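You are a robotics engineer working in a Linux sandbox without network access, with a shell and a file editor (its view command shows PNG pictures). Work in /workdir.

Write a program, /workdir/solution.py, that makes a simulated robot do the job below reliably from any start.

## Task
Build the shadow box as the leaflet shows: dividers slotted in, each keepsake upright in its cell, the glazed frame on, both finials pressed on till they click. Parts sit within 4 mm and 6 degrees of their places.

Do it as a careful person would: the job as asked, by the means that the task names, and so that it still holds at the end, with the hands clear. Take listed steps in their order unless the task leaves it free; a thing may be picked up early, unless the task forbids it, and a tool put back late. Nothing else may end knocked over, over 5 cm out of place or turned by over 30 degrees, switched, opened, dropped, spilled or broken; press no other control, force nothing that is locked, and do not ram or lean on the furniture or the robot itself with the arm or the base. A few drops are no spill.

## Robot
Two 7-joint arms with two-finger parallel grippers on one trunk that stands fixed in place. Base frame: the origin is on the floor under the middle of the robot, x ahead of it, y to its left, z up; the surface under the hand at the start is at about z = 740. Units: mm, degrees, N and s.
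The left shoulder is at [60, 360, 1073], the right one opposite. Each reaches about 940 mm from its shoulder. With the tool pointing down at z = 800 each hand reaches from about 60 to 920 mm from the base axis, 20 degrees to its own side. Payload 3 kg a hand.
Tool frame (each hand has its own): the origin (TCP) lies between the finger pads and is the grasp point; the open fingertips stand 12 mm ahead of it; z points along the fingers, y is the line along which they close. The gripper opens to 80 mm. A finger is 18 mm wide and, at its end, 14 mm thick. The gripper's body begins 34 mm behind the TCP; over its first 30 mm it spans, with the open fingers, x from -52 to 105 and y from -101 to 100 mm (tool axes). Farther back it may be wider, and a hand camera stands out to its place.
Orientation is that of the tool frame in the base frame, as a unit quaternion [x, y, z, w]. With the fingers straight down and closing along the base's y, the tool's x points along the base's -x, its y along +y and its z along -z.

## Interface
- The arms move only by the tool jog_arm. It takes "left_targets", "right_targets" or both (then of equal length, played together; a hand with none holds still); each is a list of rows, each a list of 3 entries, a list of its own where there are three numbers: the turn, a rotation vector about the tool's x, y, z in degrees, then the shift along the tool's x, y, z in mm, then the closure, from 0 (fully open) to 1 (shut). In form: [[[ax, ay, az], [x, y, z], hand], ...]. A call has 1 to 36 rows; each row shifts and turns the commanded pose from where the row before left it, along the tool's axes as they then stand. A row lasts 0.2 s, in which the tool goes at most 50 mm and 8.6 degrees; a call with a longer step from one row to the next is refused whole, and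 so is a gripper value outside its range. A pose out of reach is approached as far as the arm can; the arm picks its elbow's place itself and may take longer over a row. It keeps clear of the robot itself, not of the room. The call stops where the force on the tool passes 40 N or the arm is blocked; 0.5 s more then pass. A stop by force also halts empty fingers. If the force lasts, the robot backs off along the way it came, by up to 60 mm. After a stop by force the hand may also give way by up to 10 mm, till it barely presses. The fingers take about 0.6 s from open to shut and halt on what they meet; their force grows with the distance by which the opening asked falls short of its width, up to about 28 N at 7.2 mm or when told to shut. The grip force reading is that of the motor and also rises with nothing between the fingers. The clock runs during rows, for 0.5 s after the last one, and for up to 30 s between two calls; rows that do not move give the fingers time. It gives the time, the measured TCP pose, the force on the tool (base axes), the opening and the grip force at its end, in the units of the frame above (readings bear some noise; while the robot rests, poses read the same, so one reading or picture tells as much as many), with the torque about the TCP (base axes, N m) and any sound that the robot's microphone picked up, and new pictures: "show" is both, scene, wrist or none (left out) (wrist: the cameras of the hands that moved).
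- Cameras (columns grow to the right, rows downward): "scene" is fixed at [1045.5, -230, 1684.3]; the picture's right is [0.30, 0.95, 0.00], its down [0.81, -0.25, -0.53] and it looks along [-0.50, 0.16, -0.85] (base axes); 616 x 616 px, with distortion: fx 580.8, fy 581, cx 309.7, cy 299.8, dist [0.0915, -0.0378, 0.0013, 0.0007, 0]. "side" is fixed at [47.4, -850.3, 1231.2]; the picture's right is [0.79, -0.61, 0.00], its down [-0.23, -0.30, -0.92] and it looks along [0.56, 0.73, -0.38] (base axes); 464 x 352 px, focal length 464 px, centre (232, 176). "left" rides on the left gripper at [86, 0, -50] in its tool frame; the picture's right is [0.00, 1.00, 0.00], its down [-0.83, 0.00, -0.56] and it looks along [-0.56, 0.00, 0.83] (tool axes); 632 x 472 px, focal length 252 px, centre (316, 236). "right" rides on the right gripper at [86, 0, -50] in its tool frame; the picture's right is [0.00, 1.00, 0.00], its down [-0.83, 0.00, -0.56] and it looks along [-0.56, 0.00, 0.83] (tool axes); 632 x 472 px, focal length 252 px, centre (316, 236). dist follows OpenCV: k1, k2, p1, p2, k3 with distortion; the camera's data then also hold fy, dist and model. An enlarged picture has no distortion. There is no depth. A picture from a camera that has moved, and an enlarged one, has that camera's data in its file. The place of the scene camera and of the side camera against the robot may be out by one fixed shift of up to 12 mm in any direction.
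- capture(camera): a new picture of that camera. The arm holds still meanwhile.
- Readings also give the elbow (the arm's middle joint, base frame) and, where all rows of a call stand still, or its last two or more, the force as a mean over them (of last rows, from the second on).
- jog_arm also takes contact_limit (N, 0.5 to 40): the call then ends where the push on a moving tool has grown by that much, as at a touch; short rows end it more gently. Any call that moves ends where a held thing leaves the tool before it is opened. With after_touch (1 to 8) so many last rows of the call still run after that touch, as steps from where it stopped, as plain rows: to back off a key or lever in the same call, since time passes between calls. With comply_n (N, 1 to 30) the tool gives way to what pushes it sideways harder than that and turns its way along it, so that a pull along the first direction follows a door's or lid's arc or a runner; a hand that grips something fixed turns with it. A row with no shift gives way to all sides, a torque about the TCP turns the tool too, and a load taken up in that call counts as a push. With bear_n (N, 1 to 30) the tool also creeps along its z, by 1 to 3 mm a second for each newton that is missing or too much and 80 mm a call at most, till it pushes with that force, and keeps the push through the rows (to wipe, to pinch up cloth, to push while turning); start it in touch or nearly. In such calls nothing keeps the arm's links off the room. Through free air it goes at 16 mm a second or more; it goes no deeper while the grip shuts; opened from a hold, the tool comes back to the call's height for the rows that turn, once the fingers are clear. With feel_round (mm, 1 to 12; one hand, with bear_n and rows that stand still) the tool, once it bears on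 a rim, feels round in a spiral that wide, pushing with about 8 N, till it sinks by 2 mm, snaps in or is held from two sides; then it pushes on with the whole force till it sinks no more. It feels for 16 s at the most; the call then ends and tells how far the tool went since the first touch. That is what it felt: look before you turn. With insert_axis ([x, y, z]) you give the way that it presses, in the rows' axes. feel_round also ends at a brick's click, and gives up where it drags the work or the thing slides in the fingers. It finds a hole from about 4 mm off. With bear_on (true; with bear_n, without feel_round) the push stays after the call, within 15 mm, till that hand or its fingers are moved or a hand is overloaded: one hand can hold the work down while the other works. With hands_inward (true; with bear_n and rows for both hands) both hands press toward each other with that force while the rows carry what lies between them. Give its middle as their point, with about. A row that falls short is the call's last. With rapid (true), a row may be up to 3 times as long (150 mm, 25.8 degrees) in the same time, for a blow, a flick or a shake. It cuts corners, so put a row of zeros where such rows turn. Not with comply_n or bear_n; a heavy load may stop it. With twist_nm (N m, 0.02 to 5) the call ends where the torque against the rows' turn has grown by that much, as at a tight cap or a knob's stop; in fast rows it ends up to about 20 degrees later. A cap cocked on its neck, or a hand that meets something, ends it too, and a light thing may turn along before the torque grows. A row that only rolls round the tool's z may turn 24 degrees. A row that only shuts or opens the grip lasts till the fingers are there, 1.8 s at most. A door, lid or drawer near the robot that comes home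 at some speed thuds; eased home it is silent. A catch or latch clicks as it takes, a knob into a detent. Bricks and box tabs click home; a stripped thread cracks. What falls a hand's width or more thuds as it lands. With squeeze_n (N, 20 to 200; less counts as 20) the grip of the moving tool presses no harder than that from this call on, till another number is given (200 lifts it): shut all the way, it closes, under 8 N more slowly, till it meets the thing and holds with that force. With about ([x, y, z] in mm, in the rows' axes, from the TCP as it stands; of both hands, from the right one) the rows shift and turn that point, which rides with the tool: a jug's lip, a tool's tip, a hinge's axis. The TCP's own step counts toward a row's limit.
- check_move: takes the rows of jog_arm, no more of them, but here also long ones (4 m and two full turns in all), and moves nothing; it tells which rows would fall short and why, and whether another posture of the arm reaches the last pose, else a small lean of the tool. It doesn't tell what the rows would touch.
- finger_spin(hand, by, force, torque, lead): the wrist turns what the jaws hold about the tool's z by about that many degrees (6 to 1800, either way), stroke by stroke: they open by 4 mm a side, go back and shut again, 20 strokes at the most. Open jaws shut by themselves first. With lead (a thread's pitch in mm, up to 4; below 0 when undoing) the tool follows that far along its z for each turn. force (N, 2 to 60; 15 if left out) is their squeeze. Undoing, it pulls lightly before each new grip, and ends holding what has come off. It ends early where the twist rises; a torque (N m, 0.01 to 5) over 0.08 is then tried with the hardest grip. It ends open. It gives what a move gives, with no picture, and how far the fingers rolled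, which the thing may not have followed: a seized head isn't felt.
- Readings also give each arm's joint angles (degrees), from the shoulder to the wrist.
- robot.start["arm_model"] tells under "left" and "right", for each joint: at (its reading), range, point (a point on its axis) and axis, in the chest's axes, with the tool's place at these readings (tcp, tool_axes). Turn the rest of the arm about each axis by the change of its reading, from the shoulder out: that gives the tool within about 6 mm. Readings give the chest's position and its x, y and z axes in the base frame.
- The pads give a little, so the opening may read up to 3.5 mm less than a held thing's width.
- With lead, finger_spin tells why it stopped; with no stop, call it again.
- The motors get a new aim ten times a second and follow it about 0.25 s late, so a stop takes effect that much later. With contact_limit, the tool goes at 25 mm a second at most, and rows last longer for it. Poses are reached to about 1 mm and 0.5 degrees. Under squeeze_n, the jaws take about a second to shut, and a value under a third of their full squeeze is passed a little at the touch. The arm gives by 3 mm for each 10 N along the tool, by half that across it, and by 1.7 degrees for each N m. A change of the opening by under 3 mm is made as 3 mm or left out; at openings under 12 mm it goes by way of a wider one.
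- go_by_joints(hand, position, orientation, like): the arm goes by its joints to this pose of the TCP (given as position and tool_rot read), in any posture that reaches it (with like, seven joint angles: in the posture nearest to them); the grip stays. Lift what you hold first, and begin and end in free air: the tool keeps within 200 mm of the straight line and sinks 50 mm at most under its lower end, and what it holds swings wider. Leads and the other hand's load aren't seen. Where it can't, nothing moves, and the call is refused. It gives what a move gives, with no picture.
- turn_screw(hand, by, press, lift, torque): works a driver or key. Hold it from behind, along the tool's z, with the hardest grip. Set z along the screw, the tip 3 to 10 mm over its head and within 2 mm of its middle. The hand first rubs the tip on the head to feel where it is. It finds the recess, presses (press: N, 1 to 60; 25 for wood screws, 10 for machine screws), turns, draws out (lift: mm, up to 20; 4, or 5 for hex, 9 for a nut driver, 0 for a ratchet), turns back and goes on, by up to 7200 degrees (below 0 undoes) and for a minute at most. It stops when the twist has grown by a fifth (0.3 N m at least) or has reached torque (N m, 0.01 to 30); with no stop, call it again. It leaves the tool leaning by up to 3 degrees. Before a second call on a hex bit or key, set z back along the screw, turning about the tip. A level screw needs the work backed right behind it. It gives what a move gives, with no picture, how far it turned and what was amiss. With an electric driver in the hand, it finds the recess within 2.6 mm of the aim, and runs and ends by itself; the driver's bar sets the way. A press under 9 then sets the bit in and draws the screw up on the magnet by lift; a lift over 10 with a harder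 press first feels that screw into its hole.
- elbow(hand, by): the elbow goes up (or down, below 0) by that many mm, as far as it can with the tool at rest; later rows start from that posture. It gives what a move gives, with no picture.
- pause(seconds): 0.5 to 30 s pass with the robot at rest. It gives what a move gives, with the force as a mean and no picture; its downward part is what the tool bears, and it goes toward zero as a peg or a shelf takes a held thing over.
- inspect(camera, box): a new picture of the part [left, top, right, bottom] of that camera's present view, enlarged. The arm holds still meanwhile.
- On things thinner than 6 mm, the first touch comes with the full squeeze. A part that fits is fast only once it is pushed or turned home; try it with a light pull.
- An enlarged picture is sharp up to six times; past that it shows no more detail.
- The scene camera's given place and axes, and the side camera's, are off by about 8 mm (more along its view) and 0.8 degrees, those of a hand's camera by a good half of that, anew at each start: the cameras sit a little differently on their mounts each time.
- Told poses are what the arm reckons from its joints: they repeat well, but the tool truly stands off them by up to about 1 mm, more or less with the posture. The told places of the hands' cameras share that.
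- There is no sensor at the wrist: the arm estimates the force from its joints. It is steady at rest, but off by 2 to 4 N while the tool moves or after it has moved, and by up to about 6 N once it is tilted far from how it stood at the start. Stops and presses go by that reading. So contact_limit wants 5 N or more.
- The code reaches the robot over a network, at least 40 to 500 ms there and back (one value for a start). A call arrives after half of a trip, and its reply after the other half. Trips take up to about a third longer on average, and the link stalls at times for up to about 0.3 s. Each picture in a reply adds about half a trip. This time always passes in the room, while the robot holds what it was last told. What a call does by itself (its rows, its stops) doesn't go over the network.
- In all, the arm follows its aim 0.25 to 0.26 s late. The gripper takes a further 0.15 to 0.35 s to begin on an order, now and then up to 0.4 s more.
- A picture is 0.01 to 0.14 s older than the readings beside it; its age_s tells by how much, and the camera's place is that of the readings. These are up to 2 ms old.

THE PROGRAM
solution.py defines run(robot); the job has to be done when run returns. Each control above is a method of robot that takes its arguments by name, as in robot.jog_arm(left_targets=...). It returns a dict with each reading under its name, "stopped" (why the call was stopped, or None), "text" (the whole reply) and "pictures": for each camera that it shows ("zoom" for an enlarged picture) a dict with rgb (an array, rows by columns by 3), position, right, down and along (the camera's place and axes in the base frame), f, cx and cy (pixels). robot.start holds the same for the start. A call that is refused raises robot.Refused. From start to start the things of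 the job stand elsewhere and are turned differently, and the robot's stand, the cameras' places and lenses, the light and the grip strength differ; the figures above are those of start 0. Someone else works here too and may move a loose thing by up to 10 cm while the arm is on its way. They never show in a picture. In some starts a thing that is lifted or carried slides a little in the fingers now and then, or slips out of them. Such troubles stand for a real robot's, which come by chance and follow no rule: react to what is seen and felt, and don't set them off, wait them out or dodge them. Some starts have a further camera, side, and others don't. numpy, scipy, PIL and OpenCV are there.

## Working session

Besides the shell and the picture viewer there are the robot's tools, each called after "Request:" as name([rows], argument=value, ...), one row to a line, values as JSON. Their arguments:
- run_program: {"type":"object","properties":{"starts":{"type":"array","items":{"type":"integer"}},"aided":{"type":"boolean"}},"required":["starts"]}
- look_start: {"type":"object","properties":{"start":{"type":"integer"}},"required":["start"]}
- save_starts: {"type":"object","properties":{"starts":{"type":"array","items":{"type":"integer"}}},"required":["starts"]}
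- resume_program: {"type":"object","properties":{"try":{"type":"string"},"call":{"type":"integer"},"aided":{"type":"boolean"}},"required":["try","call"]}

Start 0 reads:
time_s: 0.0
left_position: [628.8, 279.5, 995.9]
left_tool_rot: [-0.001, 1.0, 0.0, 0.0]
left_ft_force: [0.0, 0.0, 0.0]
left_ft_torque: [0.0, 0.0, 0.0]
left_gripper_width: 80.1
left_finger_force: 0.1
left_joint angles: [5.3, 9.2, 2.8, 118.4, -0.6, 52.4, 8.5]
left_elbow: [190.9, 344.0, 1371.9]
right_position: [619.3, -308.2, 1024.3]
right_tool_rot: [0.001, 1.0, 0.0, 0.0]
right_ft_force: [0.0, 0.0, 0.0]
right_ft_torque: [0.0, 0.0, 0.0]
right_gripper_width: 80.1
right_finger_force: 0.0
right_joint angles: [4.3, 5.1, 1.0, 119.4, -0.1, 55.6, 5.4]
right_elbow: [170.0, -350.0, 1380.0]
chest position: [-0.1, -0.0, 1072.9]
chest axes: [[1.0, 0.0004, 0.0], [-0.0004, 1.0, 0.0], [0.0, 0.0, 1.0]]
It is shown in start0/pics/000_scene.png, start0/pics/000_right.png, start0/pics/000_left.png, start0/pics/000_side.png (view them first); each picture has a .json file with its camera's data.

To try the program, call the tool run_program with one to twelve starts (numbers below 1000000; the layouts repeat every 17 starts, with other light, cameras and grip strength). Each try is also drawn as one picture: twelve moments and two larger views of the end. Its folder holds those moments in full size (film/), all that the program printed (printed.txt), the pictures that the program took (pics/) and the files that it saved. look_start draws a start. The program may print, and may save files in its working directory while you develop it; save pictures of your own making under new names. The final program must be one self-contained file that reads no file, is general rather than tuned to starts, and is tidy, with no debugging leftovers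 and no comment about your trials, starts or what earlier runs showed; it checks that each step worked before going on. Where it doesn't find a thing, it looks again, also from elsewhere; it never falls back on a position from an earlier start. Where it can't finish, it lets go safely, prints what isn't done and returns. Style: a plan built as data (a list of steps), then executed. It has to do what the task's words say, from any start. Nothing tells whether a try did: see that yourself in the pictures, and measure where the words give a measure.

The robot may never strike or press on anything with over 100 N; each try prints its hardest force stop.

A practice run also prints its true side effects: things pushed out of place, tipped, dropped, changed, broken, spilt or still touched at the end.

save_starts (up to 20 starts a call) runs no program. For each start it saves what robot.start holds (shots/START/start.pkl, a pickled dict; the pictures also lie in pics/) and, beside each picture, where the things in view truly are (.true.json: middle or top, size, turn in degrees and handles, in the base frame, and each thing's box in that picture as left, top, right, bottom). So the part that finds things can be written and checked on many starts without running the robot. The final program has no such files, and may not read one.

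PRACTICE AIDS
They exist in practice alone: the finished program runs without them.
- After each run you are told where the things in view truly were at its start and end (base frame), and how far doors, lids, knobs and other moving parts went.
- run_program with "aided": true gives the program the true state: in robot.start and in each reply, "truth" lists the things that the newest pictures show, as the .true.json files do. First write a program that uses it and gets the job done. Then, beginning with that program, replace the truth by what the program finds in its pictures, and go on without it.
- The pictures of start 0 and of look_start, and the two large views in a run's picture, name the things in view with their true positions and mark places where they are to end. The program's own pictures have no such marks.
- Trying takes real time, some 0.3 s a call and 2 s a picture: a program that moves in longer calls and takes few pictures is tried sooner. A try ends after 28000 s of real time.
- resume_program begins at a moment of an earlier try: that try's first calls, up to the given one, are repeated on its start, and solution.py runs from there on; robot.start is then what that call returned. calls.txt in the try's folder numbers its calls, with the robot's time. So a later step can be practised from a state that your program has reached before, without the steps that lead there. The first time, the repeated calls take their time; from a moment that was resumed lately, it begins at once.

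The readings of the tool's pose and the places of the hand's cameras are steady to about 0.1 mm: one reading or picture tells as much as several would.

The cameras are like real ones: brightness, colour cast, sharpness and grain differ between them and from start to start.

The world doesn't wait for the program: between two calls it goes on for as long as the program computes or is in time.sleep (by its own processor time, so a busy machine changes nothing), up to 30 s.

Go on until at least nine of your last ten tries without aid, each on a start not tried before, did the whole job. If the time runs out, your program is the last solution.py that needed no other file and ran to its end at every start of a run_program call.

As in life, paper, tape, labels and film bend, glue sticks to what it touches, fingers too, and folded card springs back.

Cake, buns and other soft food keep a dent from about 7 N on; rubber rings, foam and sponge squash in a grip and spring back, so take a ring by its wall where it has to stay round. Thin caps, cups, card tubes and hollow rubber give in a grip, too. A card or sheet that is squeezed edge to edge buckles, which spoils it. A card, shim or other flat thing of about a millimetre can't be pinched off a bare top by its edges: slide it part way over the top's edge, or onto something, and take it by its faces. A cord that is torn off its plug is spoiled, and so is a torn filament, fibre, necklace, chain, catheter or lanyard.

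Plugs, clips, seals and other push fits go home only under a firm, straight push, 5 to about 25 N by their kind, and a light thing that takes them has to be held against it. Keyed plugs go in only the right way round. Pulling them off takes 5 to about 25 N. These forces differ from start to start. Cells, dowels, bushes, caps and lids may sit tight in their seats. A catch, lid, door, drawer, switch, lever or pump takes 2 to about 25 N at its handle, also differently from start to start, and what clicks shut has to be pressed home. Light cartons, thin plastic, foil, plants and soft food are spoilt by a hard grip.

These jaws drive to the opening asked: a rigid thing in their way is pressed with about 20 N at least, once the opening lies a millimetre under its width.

```bash
cd /workdir; ls -laR . | head -50; for f in start0/pics/*.json; do echo $f; cat $f; echo; done; nproc; python3 -c "import numpy, scipy, cv2, sys; print(numpy.__version__, scipy.__version__, cv2.__version__, sys.version)"
```

```text
.:
total 16
drwxr-xr-x  4 agent agent 4096 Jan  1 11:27 .
drwxr-xr-x 22 root  root  4096 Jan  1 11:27 ..
drwxr-xr-x  2 agent agent 4096 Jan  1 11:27 pics
drwxr-xr-x  3 agent agent 4096 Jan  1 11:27 start0

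./pics:
total 8
drwxr-xr-x 2 agent agent 4096 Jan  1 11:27 .
drwxr-xr-x 4 agent agent 4096 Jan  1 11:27 ..

./start0:
total 12
drwxr-xr-x 3 agent agent 4096 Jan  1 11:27 .
drwxr-xr-x 4 agent agent 4096 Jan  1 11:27 ..
drwxr-xr-x 2 agent agent 4096 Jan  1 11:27 pics

./start0/pics:
total 1664
drwxr-xr-x 2 agent agent   4096 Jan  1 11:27 .
drwxr-xr-x 3 agent agent   4096 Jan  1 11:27 ..
-rw-r--r-- 1 agent agent    193 Jan  1  1970 000_left.json
-rw-r--r-- 1 agent agent 437756 Jan  1  1970 000_left.png
-rw-r--r-- 1 agent agent    195 Jan  1  1970 000_right.json
-rw-r--r-- 1 agent agent 380972 Jan  1  1970 000_right.png
-rw-r--r-- 1 agent agent    274 Jan  1  1970 000_scene.json
-rw-r--r-- 1 agent agent 580920 Jan  1  1970 000_scene.png
-rw-r--r-- 1 agent agent    196 Jan  1  1970 000_side.json
-rw-r--r-- 1 agent agent 273702 Jan  1  1970 000_side.png
start0/pics/000_left.json
{"position": [543.4, 279.2, 1045.7], "right": [-0.0005, 1.0, 0.0003], "down": [0.8268, 0.0002, 0.5625], "along": [0.5625, 0.0005, -0.8268], "f": 252.0, "cx": 316.0, "cy": 236.0, "age_s": 0.119}
start0/pics/000_right.json
{"position": [533.7, -308.5, 1074.6], "right": [0.0027, 1.0, 0.0007], "down": [0.8268, -0.0027, 0.5625], "along": [0.5625, -0.0009, -0.8268], "f": 252.0, "cx": 316.0, "cy": 236.0, "age_s": 0.121}
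start0/pics/000_scene.json
{"position": [1045.5, -230.0, 1684.3], "right": [0.298, 0.9546, 0.0], "down": [0.8105, -0.2531, -0.5283], "along": [-0.5043, 0.1574, -0.8491], "f": 580.8, "cx": 309.7, "cy": 299.8, "fy": 581.0, "dist": [0.0915, -0.0378, 0.0013, 0.0007, 0], "model": "radial", "age_s": 0.114}
start0/pics/000_side.json
{"position": [47.4, -850.3, 1231.2], "right": [0.7946, -0.6071, 0.0], "down": [-0.2309, -0.3022, -0.9248], "along": [0.5615, 0.7349, -0.3804], "f": 464.4, "cx": 232.0, "cy": 176.0, "age_s": 0.124}
2
2.3.5 1.16.1 4.12.0 3.13.15 (main, Aug  5 2026, 12:25:43) [GCC 15.3.0]
```

View /workdir/start0/pics/000_scene.png

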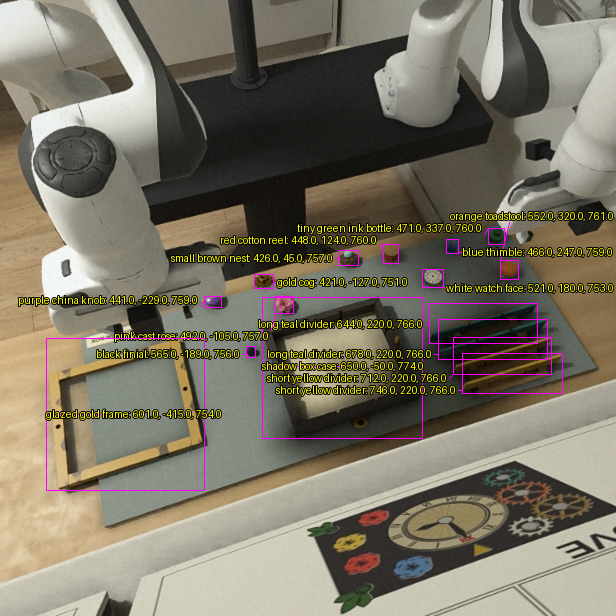

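View /workdir/start0/pics/000_right.png

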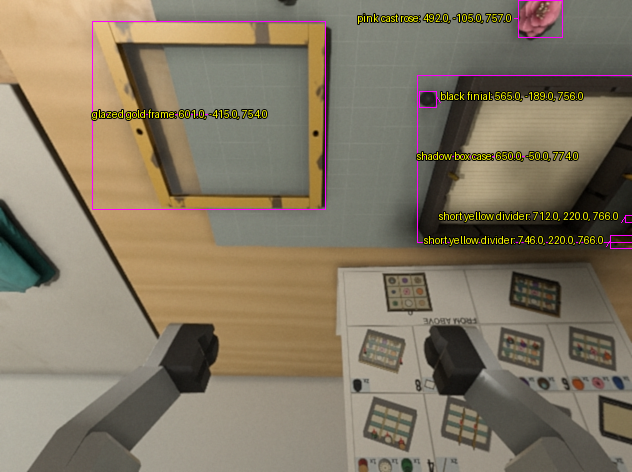

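View /workdir/start0/pics/000_left.png

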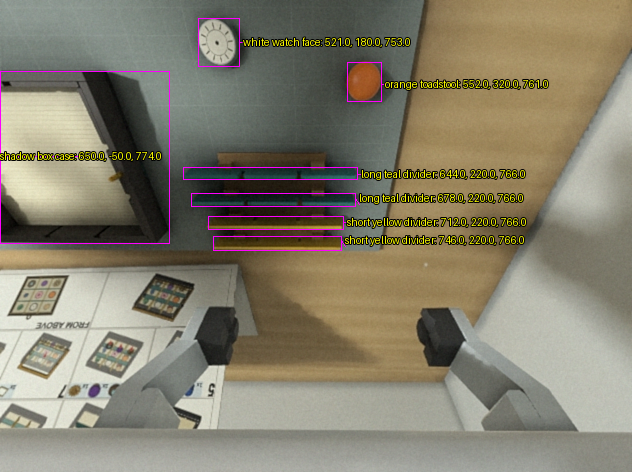

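View /workdir/start0/pics/000_side.png

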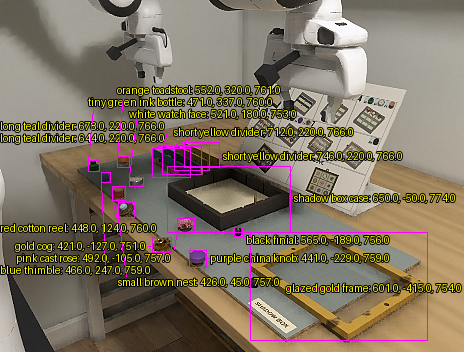

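Request:
save_starts(starts=[0,1,2,3,4,5,6,7,8,9,10,11,12,13,14,15,16])

```text
shots/0: start.pkl, pics/000_scene.true.json, pics/000_right.true.json, pics/000_left.true.json, pics/000_side.true.json
shots/1: start.pkl, pics/000_scene.true.json, pics/000_right.true.json, pics/000_left.true.json, pics/000_side.true.json
shots/2: start.pkl, pics/000_scene.true.json, pics/000_right.true.json, pics/000_left.true.json, pics/000_side.true.json
shots/3: start.pkl, pics/000_scene.true.json, pics/000_right.true.json, pics/000_left.true.json, pics/000_side.true.json
shots/4: start.pkl, pics/000_scene.true.json, pics/000_right.true.json, pics/000_left.true.json, pics/000_side.true.json
shots/5: start.pkl, pics/000_scene.true.json, pics/000_right.true.json, pics/000_left.true.json, pics/000_side.true.json
shots/6: start.pkl, pics/000_scene.true.json, pics/000_right.true.json, pics/000_left.true.json, pics/000_side.true.json
shots/7: start.pkl, pics/000_scene.true.json, pics/000_right.true.json, pics/000_left.true.json, pics/000_side.true.json
shots/8: start.pkl, pics/000_scene.true.json, pics/000_right.true.json, pics/000_left.true.json, pics/000_side.true.json
shots/9: start.pkl, pics/000_scene.true.json, pics/000_right.true.json, pics/000_left.true.json, pics/000_side.true.json
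shots/10: start.pkl, pics/000_scene.true.json, pics/000_right.true.json, pics/000_left.true.json, pics/000_side.true.json
shots/11: start.pkl, pics/000_scene.true.json, pics/000_right.true.json, pics/000_left.true.json, pics/000_side.true.json
shots/12: start.pkl, pics/000_scene.true.json, pics/000_right.true.json, pics/000_left.true.json, pics/000_side.true.json
shots/13: start.pkl, pics/000_scene.true.json, pics/000_right.true.json, pics/000_left.true.json, pics/000_side.true.json
shots/14: start.pkl, pics/000_scene.true.json, pics/000_right.true.json, pics/000_left.true.json, pics/000_side.true.json
shots/15: start.pkl, pics/000_scene.true.json, pics/000_right.true.json, pics/000_left.true.json, pics/000_side.true.json
shots/16: start.pkl, pics/000_scene.true.json, pics/000_right.true.json, pics/000_left.true.json, pics/000_side.true.json
```

```bash
cd /workdir; ls -R shots/0; cat shots/0/pics/000_scene.true.json; echo; python3 -c "
import pickle
d=pickle.load(open('shots/0/start.pkl','rb'))
for k,v in d.items():
    if k=='pictures':
        for c,p in v.items():
            print(c,{a:(b.shape if hasattr(b,'shape') and b.size>20 else b) for a,b in p.items()})
    else: print(k,':',v)
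"
```

```text
shots/0:
pics
start.pkl

shots/0/pics:
000_left.json
000_left.png
000_left.true.json
000_right.json
000_right.png
000_right.true.json
000_scene.json
000_scene.png
000_scene.true.json
000_side.json
000_side.png
000_side.true.json
{"time_s": 0.0, "things": [{"name": "shadow box case", "centre": [650.0, -50.0, 774.0], "size": [218.0, 213.0, 53.0], "yaw": -90.0, "tilt": 0, "foot_top_z": [748.0, 801.0], "box": [262, 297, 422, 438]}, {"name": "long teal divider", "centre": [644.0, 220.0, 766.0], "size": [200.0, 4.0, 27.0], "yaw": -90.0, "tilt": 0, "foot_top_z": [753.0, 780.0], "box": [429, 303, 537, 343]}, {"name": "short yellow divider", "centre": [712.0, 220.0, 766.0], "size": [176.0, 4.0, 27.0], "yaw": -90.0, "tilt": 0, "foot_top_z": [753.0, 780.0], "box": [453, 337, 551, 374]}, {"name": "long teal divider", "centre": [678.0, 220.0, 766.0], "size": [200.0, 4.0, 27.0], "yaw": -90.0, "tilt": 0, "foot_top_z": [753.0, 780.0], "box": [438, 319, 547, 359]}, {"name": "short yellow divider", "centre": [746.0, 220.0, 766.0], "size": [176.0, 4.0, 27.0], "yaw": -90.0, "tilt": 0, "foot_top_z": [753.0, 780.0], "box": [462, 353, 562, 393]}, {"name": "red cotton reel", "centre": [448.0, 124.0, 760.0], "size": [28.0, 28.0, 25.0], "yaw": -81.0, "tilt": 0, "foot_top_z": [748.0, 773.0], "box": [383, 244, 398, 263]}, {"name": "white watch face", "centre": [521.0, 180.0, 753.0], "size": [36.0, 36.0, 11.0], "yaw": -175.0, "tilt": 0, "foot_top_z": [748.0, 759.0], "box": [422, 269, 443, 287]}, {"name": "tiny green ink bottle", "centre": [471.0, 337.0, 760.0], "size": [27.0, 27.0, 25.0], "yaw": -143.0, "tilt": 0, "foot_top_z": [748.0, 773.0], "box": [488, 228, 504, 244]}, {"name": "orange toadstool", "centre": [552.0, 320.0, 761.0], "size": [33.0, 33.0, 26.0], "yaw": 178.0, "tilt": 0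, "foot_top_z": [748.0, 774.0], "box": [500, 260, 518, 279]}, {"name": "pink cast rose", "centre": [492.0, -105.0, 757.0], "size": [33.0, 33.0, 18.0], "yaw": 73.0, "tilt": 0, "foot_top_z": [748.0, 765.0], "box": [275, 296, 293, 313]}, {"name": "blue thimble", "centre": [466.0, 247.0, 759.0], "size": [21.0, 21.0, 22.0], "yaw": 77.0, "tilt": 0, "foot_top_z": [748.0, 770.0], "box": [446, 239, 458, 253]}, {"name": "gold cog", "centre": [421.0, -127.0, 751.0], "size": [37.0, 37.0, 12.0], "yaw": 123.0, "tilt": 15, "foot_top_z": [738.0, 763.0], "box": [254, 274, 273, 288]}, {"name": "purple china knob", "centre": [441.0, -229.0, 759.0], "size": [30.0, 30.0, 23.0], "yaw": 149.0, "tilt": 0, "foot_top_z": [748.0, 771.0], "box": [204, 296, 221, 307]}, {"name": "small brown nest", "centre": [426.0, 45.0, 757.0], "size": [38.0, 38.0, 24.0], "yaw": -133.0, "tilt": 31, "foot_top_z": [733.0, 781.0], "box": [339, 250, 358, 265]}, {"name": "glazed gold frame", "centre": [601.0, -415.0, 754.0], "size": [222.0, 198.0, 12.0], "yaw": 90.0, "tilt": 0, "foot_top_z": [748.0, 760.0], "box": [46, 338, 204, 490]}, {"name": "black finial", "centre": [565.0, -189.0, 756.0], "size": [15.0, 15.0, 17.0], "yaw": 158.0, "tilt": 0, "foot_top_z": [748.0, 765.0], "box": [246, 346, 255, 357]}]}
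stopped : None
text : time_s: 0.0
left_position: [628.8, 279.5, 995.9]
left_tool_rot: [-0.001, 1.0, 0.0, 0.0]
left_ft_force: [0.0, 0.0, 0.0]
left_ft_torque: [0.0, 0.0, 0.0]
left_gripper_width: 80.1
left_finger_force: 0.1
left_joint angles: [5.3, 9.2, 2.8, 118.4, -0.6, 52.4, 8.5]
left_elbow: [190.9, 344.0, 1371.9]
right_position: [619.3, -308.2, 1024.3]
right_tool_rot: [0.001, 1.0, 0.0, 0.0]
right_ft_force: [0.0, 0.0, 0.0]
right_ft_torque: [0.0, 0.0, 0.0]
right_gripper_width: 80.1
right_finger_force: 0.0
right_joint angles: [4.3, 5.1, 1.0, 119.4, -0.1, 55.6, 5.4]
right_elbow: [170.0, -350.0, 1380.0]
chest position: [-0.1, -0.0, 1072.9]
chest axes: [[1.0, 0.0004, 0.0], [-0.0004, 1.0, 0.0], [0.0, 0.0, 1.0]]
time_s : 0.0
left_position : [628.8, 279.5, 995.9]
left_tool_rot : [-0.001, 1.0, 0.0, 0.0]
left_ft_force : [0.0, 0.0, 0.0]
left_ft_torque : [0.0, 0.0, 0.0]
left_gripper_width : 80.1
left_finger_force : 0.1
left_joint angles : [5.3, 9.2, 2.8, 118.4, -0.6, 52.4, 8.5]
left_elbow : [190.9, 344.0, 1371.9]
right_position : [619.3, -308.2, 1024.3]
right_tool_rot : [0.001, 1.0, 0.0, 0.0]
right_ft_force : [0.0, 0.0, 0.0]
right_ft_torque : [0.0, 0.0, 0.0]
right_gripper_width : 80.1
right_finger_force : 0.0
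right_joint angles : [4.3, 5.1, 1.0, 119.4, -0.1, 55.6, 5.4]
right_elbow : [170.0, -350.0, 1380.0]
chest position : [-0.1, -0.0, 1072.9]
chest axes : [[1.0, 0.0004, 0.0], [-0.0004, 1.0, 0.0], [0.0, 0.0, 1.0]]
scene {'position': array([1045.5, -230. , 1684.3]), 'right': array([0.298 , 0.9546, 0.    ]), 'down': array([ 0.8105, -0.2531, -0.5283]), 'along': array([-0.5043,  0.1574, -0.8491]), 'f': 580.8, 'cx': 309.7, 'cy': 299.8, 'fy': 581.0, 'dist': array([ 0.0915, -0.0378,  0.0013,  0.0007,  0.    ]), 'model': 'radial', 'age_s': 0.114, 'rgb': (616, 616, 3)}
right {'position': array([ 533.7, -308.5, 1074.6]), 'right': array([2.7e-03, 1.0e+00, 7.0e-04]), 'down': array([ 0.8268, -0.0027,  0.5625]), 'along': array([ 0.5625, -0.0009, -0.8268]), 'f': 252.0, 'cx': 316.0, 'cy': 236.0, 'age_s': 0.121, 'rgb': (472, 632, 3)}
left {'position': array([ 543.4,  279.2, 1045.7]), 'right': array([-5.e-04,  1.e+00,  3.e-04]), 'down': array([8.268e-01, 2.000e-04, 5.625e-01]), 'along': array([ 5.625e-01,  5.000e-04, -8.268e-01]), 'f': 252.0, 'cx': 316.0, 'cy': 236.0, 'age_s': 0.119, 'rgb': (472, 632, 3)}
side {'position': array([  47.4, -850.3, 1231.2]), 'right': array([ 0.7946, -0.6071,  0.    ]), 'down': array([-0.2309, -0.3022, -0.9248]), 'along': array([ 0.5615,  0.7349, -0.3804]), 'f': 464.4, 'cx': 232.0, 'cy': 176.0, 'age_s': 0.124, 'rgb': (352, 464, 3)}
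arm_model : {'left': {'at': [5.35, 9.23, 2.8, 118.38, -0.55, 52.41, 8.54], 'range': [[-164.0, 164.0], [-99.0, 99.0], [-164.0, 164.0], [6.0, 174.0], [-164.0, 164.0], [-33.0, 179.0], [-209.0, 119.0]], 'point': [[60.0, 360.0, 0.0], [60.0, 360.0, 0.0], [110.5, 355.3, 311.9], [191.1, 343.7, 298.7], [541.9, 292.4, 129.8], [541.9, 292.4, 129.8], [628.9, 279.4, 22.7]], 'axis': [[0.0, 0.0, -1.0], [0.0932, 0.9956, 0.0], [-0.1597, 0.0149, -0.9871], [0.1411, 0.99, -0.0078], [-0.7837, 0.1165, 0.6102], [0.1469, 0.9892, -0.0002], [0.0002, 0.0002, 1.0]], 'slides': [False, False, False, False, False, False, False], 'tcp': [628.9, 279.4, -77.3], 'tool_axes': [[-1.0, -0.0016, 0.0002], [-0.0016, 1.0, -0.0002], [-0.0002, -0.0002, -1.0]]}, 'right': {'at': [4.3, 5.06, 0.96, 119.38, -0.08, 55.56, 5.4], 'range': [[-164.0, 164.0], [-99.0, 99.0], [-164.0, 164.0], [6.0, 174.0], [-164.0, 164.0], [-33.0, 179.0], [-209.0, 119.0]], 'point': [[60.0, -360.0, 0.0], [60.0, -360.0, 0.0], [87.8, -357.9, 314.8], [169.6, -350.4, 307.5], [531.4, -316.9, 158.4], [531.4, -316.9, 158.4], [619.0, -308.7, 51.3]], 'axis': [[0.0, 0.0, 1.0], [-0.075, 0.9972, 0.0], [0.0879, 0.0066, 0.9961], [-0.0916, 0.9958, 0.0015], [0.8212, 0.0764, -0.5656], [-0.0924, 0.9957, 0.0003], [-0.0001, 0.0003, -1.0]], 'slides': [False, False, False, False, False, False, False], 'tcp': [619.0, -308.7, -48.7], 'tool_axes': [[-1.0, 0.0017, 0.0001], [0.0017, 1.0, 0.0003], [-0.0001, 0.0003, -1.0]]}}
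```

```bash
cd /workdir; python3 -c "
import json,glob,pickle
for s in range(17):
    d=pickle.load(open(f'shots/{s}/start.pkl','rb'))
    print('== start',s,d['left_position'],d['right_position'],d['left_tool_rot'],d['chest position'],d['chest axes'][0], list(d['pictures']), d['pictures']['scene']['position'])
    seen={}
    for f in glob.glob(f'shots/{s}/pics/*.true.json'):
        for t in json.load(open(f))['things']:
            seen[(t['name'],tuple(t['centre']))]=t
    for k in sorted(seen):
        t=seen[k]; print('   ',t['name'].ljust(24),t['centre'],t['size'],t['yaw'],t['tilt'],t['foot_top_z'], {a:b for a,b in t.items() if a not in ('name','centre','size','yaw','tilt','foot_top_z','box')})
" > truth_all.txt; head -130 truth_all.txt; grep == truth_all.txt
```

```text
== start 0 [628.8, 279.5, 995.9] [619.3, -308.2, 1024.3] [-0.001, 1.0, 0.0, 0.0] [-0.1, -0.0, 1072.9] [1.0, 0.0004, 0.0] ['scene', 'right', 'left', 'side'] [1045.5 -230.  1684.3]
    black finial             [565.0, -189.0, 756.0] [15.0, 15.0, 17.0] 158.0 0 [748.0, 765.0] {}
    blue thimble             [466.0, 247.0, 759.0] [21.0, 21.0, 22.0] 77.0 0 [748.0, 770.0] {}
    glazed gold frame        [601.0, -415.0, 754.0] [222.0, 198.0, 12.0] 90.0 0 [748.0, 760.0] {}
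    gold cog                 [421.0, -127.0, 751.0] [37.0, 37.0, 12.0] 123.0 15 [738.0, 763.0] {}
    long teal divider        [644.0, 220.0, 766.0] [200.0, 4.0, 27.0] -90.0 0 [753.0, 780.0] {}
    long teal divider        [678.0, 220.0, 766.0] [200.0, 4.0, 27.0] -90.0 0 [753.0, 780.0] {}
    orange toadstool         [552.0, 320.0, 761.0] [33.0, 33.0, 26.0] 178.0 0 [748.0, 774.0] {}
    pink cast rose           [492.0, -105.0, 757.0] [33.0, 33.0, 18.0] 73.0 0 [748.0, 765.0] {}
    purple china knob        [441.0, -229.0, 759.0] [30.0, 30.0, 23.0] 149.0 0 [748.0, 771.0] {}
    red cotton reel          [448.0, 124.0, 760.0] [28.0, 28.0, 25.0] -81.0 0 [748.0, 773.0] {}
    shadow box case          [650.0, -50.0, 774.0] [218.0, 213.0, 53.0] -90.0 0 [748.0, 801.0] {}
    short yellow divider     [712.0, 220.0, 766.0] [176.0, 4.0, 27.0] -90.0 0 [753.0, 780.0] {}
    short yellow divider     [746.0, 220.0, 766.0] [176.0, 4.0, 27.0] -90.0 0 [753.0, 780.0] {}
    small brown nest         [426.0, 45.0, 757.0] [38.0, 38.0, 24.0] -133.0 31 [733.0, 781.0] {}
    tiny green ink bottle    [471.0, 337.0, 760.0] [27.0, 27.0, 25.0] -143.0 0 [748.0, 773.0] {}
    white watch face         [521.0, 180.0, 753.0] [36.0, 36.0, 11.0] -175.0 0 [748.0, 759.0] {}
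== start 1 [651.5, 226.9, 1046.1] [634.6, -217.8, 1024.9] [0.0, 1.0, 0.0, 0.0] [0.0, 0.1, 1073.0] [1.0, 0.0004, 0.0] ['scene', 'right', 'left', 'side'] [ 206.4 -663.9 1526.3]
    black finial             [453.0, 17.0, 756.0] [15.0, 15.0, 17.0] -131.0 0 [748.0, 765.0] {}
    blue thimble             [389.0, 28.0, 759.0] [21.0, 21.0, 22.0] -169.0 0 [748.0, 770.0] {}
    glazed gold frame        [610.0, -275.0, 754.0] [222.0, 198.0, 12.0] -90.0 0 [748.0, 760.0] {}
    gold cog                 [378.0, -136.0, 752.0] [37.0, 37.0, 12.0] -122.0 20 [738.0, 766.0] {}
    long teal divider        [594.0, 270.0, 766.0] [200.0, 4.0, 27.0] -90.0 0 [753.0, 780.0] {}
    long teal divider        [628.0, 270.0, 766.0] [200.0, 4.0, 27.0] -90.0 0 [753.0, 780.0] {}
    orange toadstool         [467.0, 349.0, 761.0] [33.0, 33.0, 26.0] -180.0 0 [748.0, 774.0] {}
    pink cast rose           [450.0, -300.0, 757.0] [33.0, 33.0, 18.0] -153.0 0 [748.0, 765.0] {}
    purple china knob        [404.0, -210.0, 759.0] [30.0, 30.0, 23.0] -6.0 0 [748.0, 771.0] {}
    red cotton reel          [440.0, -70.0, 760.0] [28.0, 28.0, 25.0] -90.0 0 [748.0, 773.0] {}
    shadow box case          [599.0, 0.0, 774.0] [218.0, 213.0, 53.0] -90.0 0 [748.0, 801.0] {}
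    short yellow divider     [662.0, 270.0, 766.0] [176.0, 4.0, 27.0] -90.0 0 [753.0, 780.0] {}
    short yellow divider     [696.0, 270.0, 766.0] [176.0, 4.0, 27.0] -90.0 0 [753.0, 780.0] {}
    small brown nest         [402.0, 116.0, 760.0] [38.0, 38.0, 24.0] 145.0 0 [748.0, 772.0] {}
    tiny green ink bottle    [465.0, 394.0, 760.0] [27.0, 27.0, 25.0] -85.0 0 [748.0, 773.0] {}
    white watch face         [478.0, 160.0, 753.0] [36.0, 36.0, 11.0] -177.0 0 [748.0, 759.0] {}
== start 2 [614.1, 264.9, 1036.7] [598.0, -315.0, 1027.7] [-0.001, 1.0, 0.0, 0.0] [-0.1, -0.1, 1072.9] [1.0, 0.0, 0.0] ['scene', 'right', 'left', 'side'] [ 235.8 -653.8 1562.1]
    black finial             [437.0, -275.0, 756.0] [15.0, 15.0, 17.0] 143.0 0 [748.0, 765.0] {}
    blue thimble             [372.0, 206.0, 751.0] [21.0, 21.0, 22.0] -144.0 0 [740.0, 762.0] {}
    glazed gold frame        [610.0, -275.0, 754.0] [222.0, 198.0, 12.0] -90.0 0 [748.0, 760.0] {}
    gold cog                 [440.0, 70.0, 754.0] [37.0, 37.0, 12.0] -90.0 0 [748.0, 760.0] {}
    long teal divider        [594.0, 270.0, 766.0] [200.0, 4.0, 27.0] -90.0 0 [753.0, 780.0] {}
    long teal divider        [628.0, 270.0, 766.0] [200.0, 4.0, 27.0] -90.0 0 [753.0, 780.0] {}
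    orange toadstool         [456.0, 298.0, 761.0] [33.0, 33.0, 26.0] -46.0 0 [748.0, 774.0] {}
    pink cast rose           [375.0, 9.0, 753.0] [33.0, 33.0, 18.0] 77.0 26 [736.0, 770.0] {}
    purple china knob        [468.0, -182.0, 759.0] [30.0, 30.0, 23.0] -120.0 0 [748.0, 771.0] {}
    red cotton reel          [404.0, -351.0, 760.0] [28.0, 28.0, 25.0] -147.0 0 [748.0, 773.0] {}
    shadow box case          [600.0, 0.0, 774.0] [218.0, 213.0, 53.0] -90.0 0 [748.0, 801.0] {}
    short yellow divider     [662.0, 270.0, 766.0] [176.0, 4.0, 27.0] -90.0 0 [753.0, 780.0] {}
    short yellow divider     [696.0, 270.0, 766.0] [176.0, 4.0, 27.0] -90.0 0 [753.0, 780.0] {}
    small brown nest         [374.0, 139.0, 756.0] [38.0, 38.0, 24.0] -35.0 23 [735.0, 778.0] {}
    tiny green ink bottle    [416.0, -81.0, 760.0] [27.0, 27.0, 25.0] 164.0 0 [748.0, 773.0] {}
    white watch face         [506.0, 202.0, 753.0] [36.0, 36.0, 11.0] 19.0 0 [748.0, 759.0] {}
== start 3 [632.3, 288.1, 992.2] [610.3, -279.7, 1054.6] [0.0, 1.0, 0.0, 0.0] [0.0, -0.1, 1072.9] [1.0, 0.0004, 0.0] ['scene', 'right', 'left', 'side'] [  105.5 -1144.3  1571.6]
    black finial             [452.0, -73.0, 756.0] [15.0, 15.0, 17.0] 163.0 0 [748.0, 765.0] {}
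    blue thimble             [516.0, 348.0, 759.0] [21.0, 21.0, 22.0] 118.0 0 [748.0, 770.0] {}
    glazed gold frame        [674.0, -404.0, 754.0] [222.0, 198.0, 12.0] 174.0 0 [748.0, 760.0] {}
    gold cog                 [508.0, -270.0, 754.0] [37.0, 37.0, 12.0] 134.0 0 [748.0, 760.0] {}
    long teal divider        [644.0, 220.0, 766.0] [200.0, 4.0, 27.0] -90.0 0 [753.0, 780.0] {}
    long teal divider        [678.0, 220.0, 766.0] [200.0, 4.0, 27.0] -90.0 0 [753.0, 780.0] {}
    orange toadstool         [493.0, 250.0, 761.0] [33.0, 33.0, 26.0] 81.0 0 [748.0, 774.0] {}
    pink cast rose           [490.0, -190.0, 757.0] [33.0, 33.0, 18.0] -90.0 0 [748.0, 765.0] {}
    purple china knob        [477.0, 9.0, 759.0] [30.0, 30.0, 23.0] -134.0 0 [748.0, 771.0] {}
    red cotton reel          [438.0, -140.0, 760.0] [28.0, 28.0, 25.0] -33.0 0 [748.0, 773.0] {}
    shadow box case          [639.0, -80.0, 774.0] [218.0, 213.0, 53.0] 179.0 0 [748.0, 801.0] {}
    short yellow divider     [712.0, 220.0, 766.0] [176.0, 4.0, 27.0] -90.0 0 [753.0, 780.0] {}
    short yellow divider     [746.0, 220.0, 766.0] [176.0, 4.0, 27.0] -90.0 0 [753.0, 780.0] {}
    small brown nest         [442.0, 187.0, 760.0] [38.0, 38.0, 24.0] -21.0 0 [748.0, 772.0] {}
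    tiny green ink bottle    [567.0, 186.0, 760.0] [27.0, 27.0, 25.0] 102.0 0 [748.0, 773.0] {}
    white watch face         [504.0, 171.0, 753.0] [36.0, 36.0, 11.0] 36.0 0 [748.0, 759.0] {}
== start 4 [635.3, 262.8, 1054.5] [566.5, -352.0, 1091.1] [0.0, 1.0, 0.0, -0.001] [0.0, 0.1, 1073.1] [1.0, 0.0, 0.0] ['scene', 'right', 'left', 'side'] [ 283.9 -715.  1579.8]
    black finial             [327.0, -193.0, 756.0] [15.0, 15.0, 17.0] -31.0 0 [748.0, 765.0] {}
    blue thimble             [343.0, -57.0, 759.0] [21.0, 21.0, 22.0] 101.0 0 [748.0, 770.0] {}
    glazed gold frame        [510.0, -325.0, 754.0] [222.0, 198.0, 12.0] -90.0 0 [748.0, 760.0] {}
    gold cog                 [422.0, 149.0, 754.0] [37.0, 37.0, 12.0] -81.0 0 [748.0, 760.0] {}
    long teal divider        [494.0, 220.0, 766.0] [200.0, 4.0, 27.0] -90.0 0 [753.0, 780.0] {}
    long teal divider        [528.0, 220.0, 766.0] [200.0, 4.0, 27.0] -90.0 0 [753.0, 780.0] {}
    orange toadstool         [368.0, 383.0, 757.0] [33.0, 33.0, 26.0] 82.0 21 [738.0, 775.0] {}
    pink cast rose           [264.0, -344.0, 749.0] [33.0, 33.0, 18.0] 91.0 0 [740.0, 757.0] {}
    purple china knob        [322.0, -110.0, 759.0] [30.0, 30.0, 23.0] -85.0 0 [748.0, 771.0] {}
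    red cotton reel          [314.0, 121.0, 760.0] [28.0, 28.0, 25.0] 121.0 0 [748.0, 773.0] {}
    shadow box case          [500.0, -50.0, 774.0] [218.0, 213.0, 53.0] -90.0 0 [748.0, 801.0] {}
    short yellow divider     [562.0, 220.0, 766.0] [176.0, 4.0, 27.0] -90.0 0 [753.0, 780.0] {}
    short yellow divider     [596.0, 220.0, 766.0] [176.0, 4.0, 27.0] -90.0 0 [753.0, 780.0] {}
    small brown nest         [321.0, 311.0, 760.0] [38.0, 38.0, 24.0] -105.0 0 [748.0, 772.0] {}
    tiny green ink bottle    [319.0, 229.0, 760.0] [27.0, 27.0, 25.0] 132.0 0 [748.0, 773.0] {}
    white watch face         [385.0, 247.0, 753.0] [36.0, 36.0, 11.0] -166.0 0 [748.0, 759.0] {}
== start 5 [562.5, 276.2, 1027.8] [507.0, -170.8, 1003.6] [0.0, 1.0, 0.0, 0.0] [0.1, 0.0, 1072.8] [1.0, 0.0004, 0.0] ['scene', 'right', 'left', 'side'] [ 314.5 -818.3 1441. ]
    black finial             [277.0, 30.0, 748.0] [15.0, 15.0, 17.0] -25.0 0 [740.0, 757.0] {}
    blue thimble             [366.0, 316.0, 759.0] [21.0, 21.0, 22.0] 175.0 0 [748.0, 770.0] {}
    glazed gold frame        [510.0, -325.0, 754.0] [222.0, 198.0, 12.0] -90.0 0 [748.0, 760.0] {}
    gold cog                 [305.0, -309.0, 754.0] [37.0, 37.0, 12.0] 174.0 0 [748.0, 760.0] {}
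    long teal divider        [494.0, 220.0, 766.0] [200.0, 4.0, 27.0] -90.0 0 [753.0, 780.0] {}
    long teal divider        [528.0, 220.0, 766.0] [200.0, 4.0, 27.0] -90.0 0 [753.0, 780.0] {}
    orange toadstool         [454.0, 322.0, 761.0] [33.0, 33.0, 26.0] 59.0 0 [748.0, 774.0] {}
    pink cast rose           [278.0, -152.0, 754.0] [33.0, 33.0, 18.0] 103.0 33 [735.0, 772.0] {}
    purple china knob        [315.0, 255.0, 759.0] [30.0, 30.0, 23.0] 65.0 0 [748.0, 771.0] {}
    red cotton reel          [355.0, 113.0, 760.0] [28.0, 28.0, 25.0] 80.0 0 [748.0, 773.0] {}
    shadow box case          [500.0, -50.0, 774.0] [218.0, 213.0, 53.0] -90.0 0 [748.0, 801.0] {}
    short yellow divider     [562.0, 220.0, 766.0] [176.0, 4.0, 27.0] -90.0 0 [753.0, 780.0] {}
    short yellow divider     [596.0, 220.0, 766.0] [176.0, 4.0, 27.0] -90.0 0 [753.0, 780.0] {}
    small brown nest         [300.0, 175.0, 760.0] [38.0, 38.0, 24.0] -56.0 0 [748.0, 772.0] {}
    tiny green ink bottle    [288.0, 88.0, 760.0] [27.0, 27.0, 25.0] -112.0 0 [748.0, 773.0] {}
    white watch face         [318.0, -64.0, 753.0] [36.0, 36.0, 11.0] 73.0 0 [748.0, 759.0] {}
== start 6 [616.1, 299.3, 1004.4] [520.3, -153.4, 1045.0] [-0.001, 1.0, -0.001, -0.001] [-0.0, 0.2, 1073.1] [1.0, 0.0004, 0.0] ['scene', 'right', 'left', 'side'] [  58.4 -759.3 1445. ]
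    black finial             [368.0, -141.0, 756.0] [15.0, 15.0, 17.0] -93.0 0 [748.0, 765.0] {}
    blue thimble             [577.0, 89.0, 759.0] [21.0, 21.0, 22.0] 42.0 0 [748.0, 770.0] {}
    glazed gold frame        [510.0, -325.0, 754.0] [222.0, 198.0, 12.0] -90.0 0 [748.0, 760.0] {}
    gold cog                 [318.0, -38.0, 754.0] [37.0, 37.0, 12.0] 88.0 0 [748.0, 760.0] {}
    long teal divider        [494.0, 220.0, 766.0] [200.0, 4.0, 27.0] -90.0 0 [753.0, 780.0] {}
    long teal divider        [528.0, 220.0, 766.0] [200.0, 4.0, 27.0] -90.0 0 [753.0, 780.0] {}
    orange toadstool         [348.0, 338.0, 761.0] [33.0, 33.0, 26.0] 159.0 0 [748.0, 774.0] {}
    pink cast rose           [277.0, -116.0, 753.0] [33.0, 33.0, 18.0] 162.0 31 [735.0, 772.0] {}
    purple china knob        [310.0, 124.0, 759.0] [30.0, 30.0, 23.0] -148.0 0 [748.0, 771.0] {}
    red cotton reel          [315.0, -377.0, 760.0] [28.0, 28.0, 25.0] 155.0 0 [748.0, 773.0] {}
    shadow box case          [500.0, -50.0, 774.0] [218.0, 213.0, 53.0] -90.0 0 [748.0, 801.0] {}
    short yellow divider     [562.0, 220.0, 766.0] [176.0, 4.0, 27.0] -90.0 0 [753.0, 780.0] {}
    short yellow divider     [596.0, 220.0, 766.0] [176.0, 4.0, 27.0] -90.0 0 [753.0, 780.0] {}
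    small brown nest         [367.0, 222.0, 760.0] [38.0, 38.0, 24.0] -79.0 0 [748.0, 772.0] {}
    tiny green ink bottle    [254.0, 222.0, 752.0] [27.0, 27.0, 25.0] -26.0 118 [732.0, 773.0] {}
    white watch face         [455.0, 380.0, 750.0] [36.0, 36.0, 11.0] -46.0 19 [737.0, 764.0] {}
== start 7 [612.4, 310.3, 1012.0] [466.4, -239.4, 1064.7] [0.0, 1.0, 0.0, 0.0] [0.0, 0.0, 1073.1] [1.0, 0.0, 0.0] ['scene', 'right', 'left', 'side'] [ 757.8 -770.1 1562.9]
    black finial             [427.0, -181.0, 756.0] [15.0, 15.0, 17.0] -141.0 0 [748.0, 765.0] {}
    blue thimble             [581.0, 446.0, 749.0] [21.0, 21.0, 22.0] -1.0 96 [735.0, 763.0] {}
    glazed gold frame        [649.0, -356.0, 754.0] [222.0, 198.0, 12.0] -158.0 0 [748.0, 760.0] {}
    gold cog                 [646.0, -167.0, 754.0] [37.0, 37.0, 12.0] 123.0 0 [748.0, 760.0] {}
    long teal divider        [594.0, 270.0, 766.0] [200.0, 4.0, 27.0] -90.0 0 [753.0, 780.0] {}
    long teal divider        [628.0, 270.0, 766.0] [200.0, 4.0, 27.0] -90.0 0 [753.0, 780.0] {}
    orange toadstool         [433.0, 172.0, 761.0] [33.0, 33.0, 26.0] 165.0 0 [748.0, 774.0] {}
    pink cast rose           [386.0, -335.0, 757.0] [33.0, 33.0, 18.0] 98.0 0 [748.0, 765.0] {}
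    purple china knob        [510.0, -146.0, 759.0] [30.0, 30.0, 23.0] -110.0 0 [748.0, 771.0] {}
    red cotton reel          [370.0, 57.0, 756.0] [28.0, 28.0, 25.0] -87.0 18 [740.0, 773.0] {}
== start 0 [628.8, 279.5, 995.9] [619.3, -308.2, 1024.3] [-0.001, 1.0, 0.0, 0.0] [-0.1, -0.0, 1072.9] [1.0, 0.0004, 0.0] ['scene', 'right', 'left', 'side'] [1045.5 -230.  1684.3]
== start 1 [651.5, 226.9, 1046.1] [634.6, -217.8, 1024.9] [0.0, 1.0, 0.0, 0.0] [0.0, 0.1, 1073.0] [1.0, 0.0004, 0.0] ['scene', 'right', 'left', 'side'] [ 206.4 -663.9 1526.3]
== start 2 [614.1, 264.9, 1036.7] [598.0, -315.0, 1027.7] [-0.001, 1.0, 0.0, 0.0] [-0.1, -0.1, 1072.9] [1.0, 0.0, 0.0] ['scene', 'right', 'left', 'side'] [ 235.8 -653.8 1562.1]
== start 3 [632.3, 288.1, 992.2] [610.3, -279.7, 1054.6] [0.0, 1.0, 0.0, 0.0] [0.0, -0.1, 1072.9] [1.0, 0.0004, 0.0] ['scene', 'right', 'left', 'side'] [  105.5 -1144.3  1571.6]
== start 4 [635.3, 262.8, 1054.5] [566.5, -352.0, 1091.1] [0.0, 1.0, 0.0, -0.001] [0.0, 0.1, 1073.1] [1.0, 0.0, 0.0] ['scene', 'right', 'left', 'side'] [ 283.9 -715.  1579.8]
== start 5 [562.5, 276.2, 1027.8] [507.0, -170.8, 1003.6] [0.0, 1.0, 0.0, 0.0] [0.1, 0.0, 1072.8] [1.0, 0.0004, 0.0] ['scene', 'right', 'left', 'side'] [ 314.5 -818.3 1441. ]
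== start 6 [616.1, 299.3, 1004.4] [520.3, -153.4, 1045.0] [-0.001, 1.0, -0.001, -0.001] [-0.0, 0.2, 1073.1] [1.0, 0.0004, 0.0] ['scene', 'right', 'left', 'side'] [  58.4 -759.3 1445. ]
== start 7 [612.4, 310.3, 1012.0] [466.4, -239.4, 1064.7] [0.0, 1.0, 0.0, 0.0] [0.0, 0.0, 1073.1] [1.0, 0.0, 0.0] ['scene', 'right', 'left', 'side'] [ 757.8 -770.1 1562.9]
== start 8 [501.5, 175.9, 1064.0] [503.5, -306.6, 1067.9] [0.0, 1.0, 0.0, 0.0] [-0.0, -0.2, 1072.9] [1.0, 0.0004, 0.0] ['scene', 'right', 'left', 'side'] [  25.7 -687.5 1405.5]
== start 9 [497.2, 309.3, 1036.3] [594.5, -218.3, 1038.9] [0.0, 1.0, 0.0, 0.0] [0.0, 0.0, 1073.0] [1.0, 0.0004, 0.0] ['scene', 'right', 'left', 'side'] [ 874.7  485.5 1651.1]
== start 10 [487.3, 236.7, 1085.5] [571.2, -261.8, 1027.7] [0.001, 1.0, 0.0, -0.001] [-0.1, 0.1, 1072.8] [1.0, 0.0004, 0.0] ['scene', 'right', 'left', 'side'] [ 960.3 -689.7 1846.6]
== start 11 [511.9, 215.8, 1074.3] [539.1, -220.0, 1010.2] [0.0, 1.0, 0.0, 0.001] [-0.1, 0.0, 1073.0] [1.0, 0.0004, 0.0] ['scene', 'right', 'left', 'side'] [   -3.8 -1411.1  1804.4]
== start 12 [546.6, 339.3, 1092.0] [406.1, -62.3, 1097.8] [0.0, 1.0, 0.0, 0.0] [0.0, -0.3, 1073.0] [1.0, 0.0, 0.0] ['scene', 'right', 'left', 'side'] [ 210.2 -759.  1415.8]
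== start 13 [578.5, 227.5, 1076.8] [506.5, -174.6, 1001.1] [0.0, 1.0, 0.0, 0.0] [-0.1, -0.1, 1073.0] [1.0, 0.0004, 0.0] ['scene', 'right', 'left', 'side'] [ 908.5  445.8 1732.3]
== start 14 [436.6, 317.2, 1052.0] [619.2, -191.9, 1034.7] [-0.001, 1.0, 0.0, 0.001] [0.1, 0.1, 1072.8] [1.0, 0.0004, 0.0] ['scene', 'right', 'left', 'side'] [ 173.3 -733.4 1456.5]
== start 15 [500.3, 254.9, 1074.6] [491.6, -226.7, 1043.0] [0.0, 1.0, 0.0, 0.0] [-0.0, -0.1, 1073.0] [1.0, 0.0004, 0.0] ['scene', 'right', 'left', 'side'] [ 972.3  442.4 1631.9]
== start 16 [484.5, 304.2, 1064.4] [636.0, -161.1, 1086.6] [0.0, 1.0, 0.001, 0.0] [0.1, -0.0, 1073.2] [1.0, 0.0004, 0.0] ['scene', 'right', 'left', 'side'] [ 385.8 -672.9 1437.2]
```

```bash
cd /workdir; mkdir -p view; python3 -c "
import cv2,numpy as np
for k in range(3):
    ims=[cv2.imread(f'shots/{s}/pics/000_scene.png') for s in range(k*6,min(17,k*6+6))]
    ims=[cv2.resize(i,(616,616)) for i in ims]
    while len(ims)<6: ims.append(ims[0]*0)
    cv2.imwrite(f'view/scenes{k}.png',np.vstack([np.hstack(ims[:3]),np.hstack(ims[3:])]))
"
```

```text
(no output)
```

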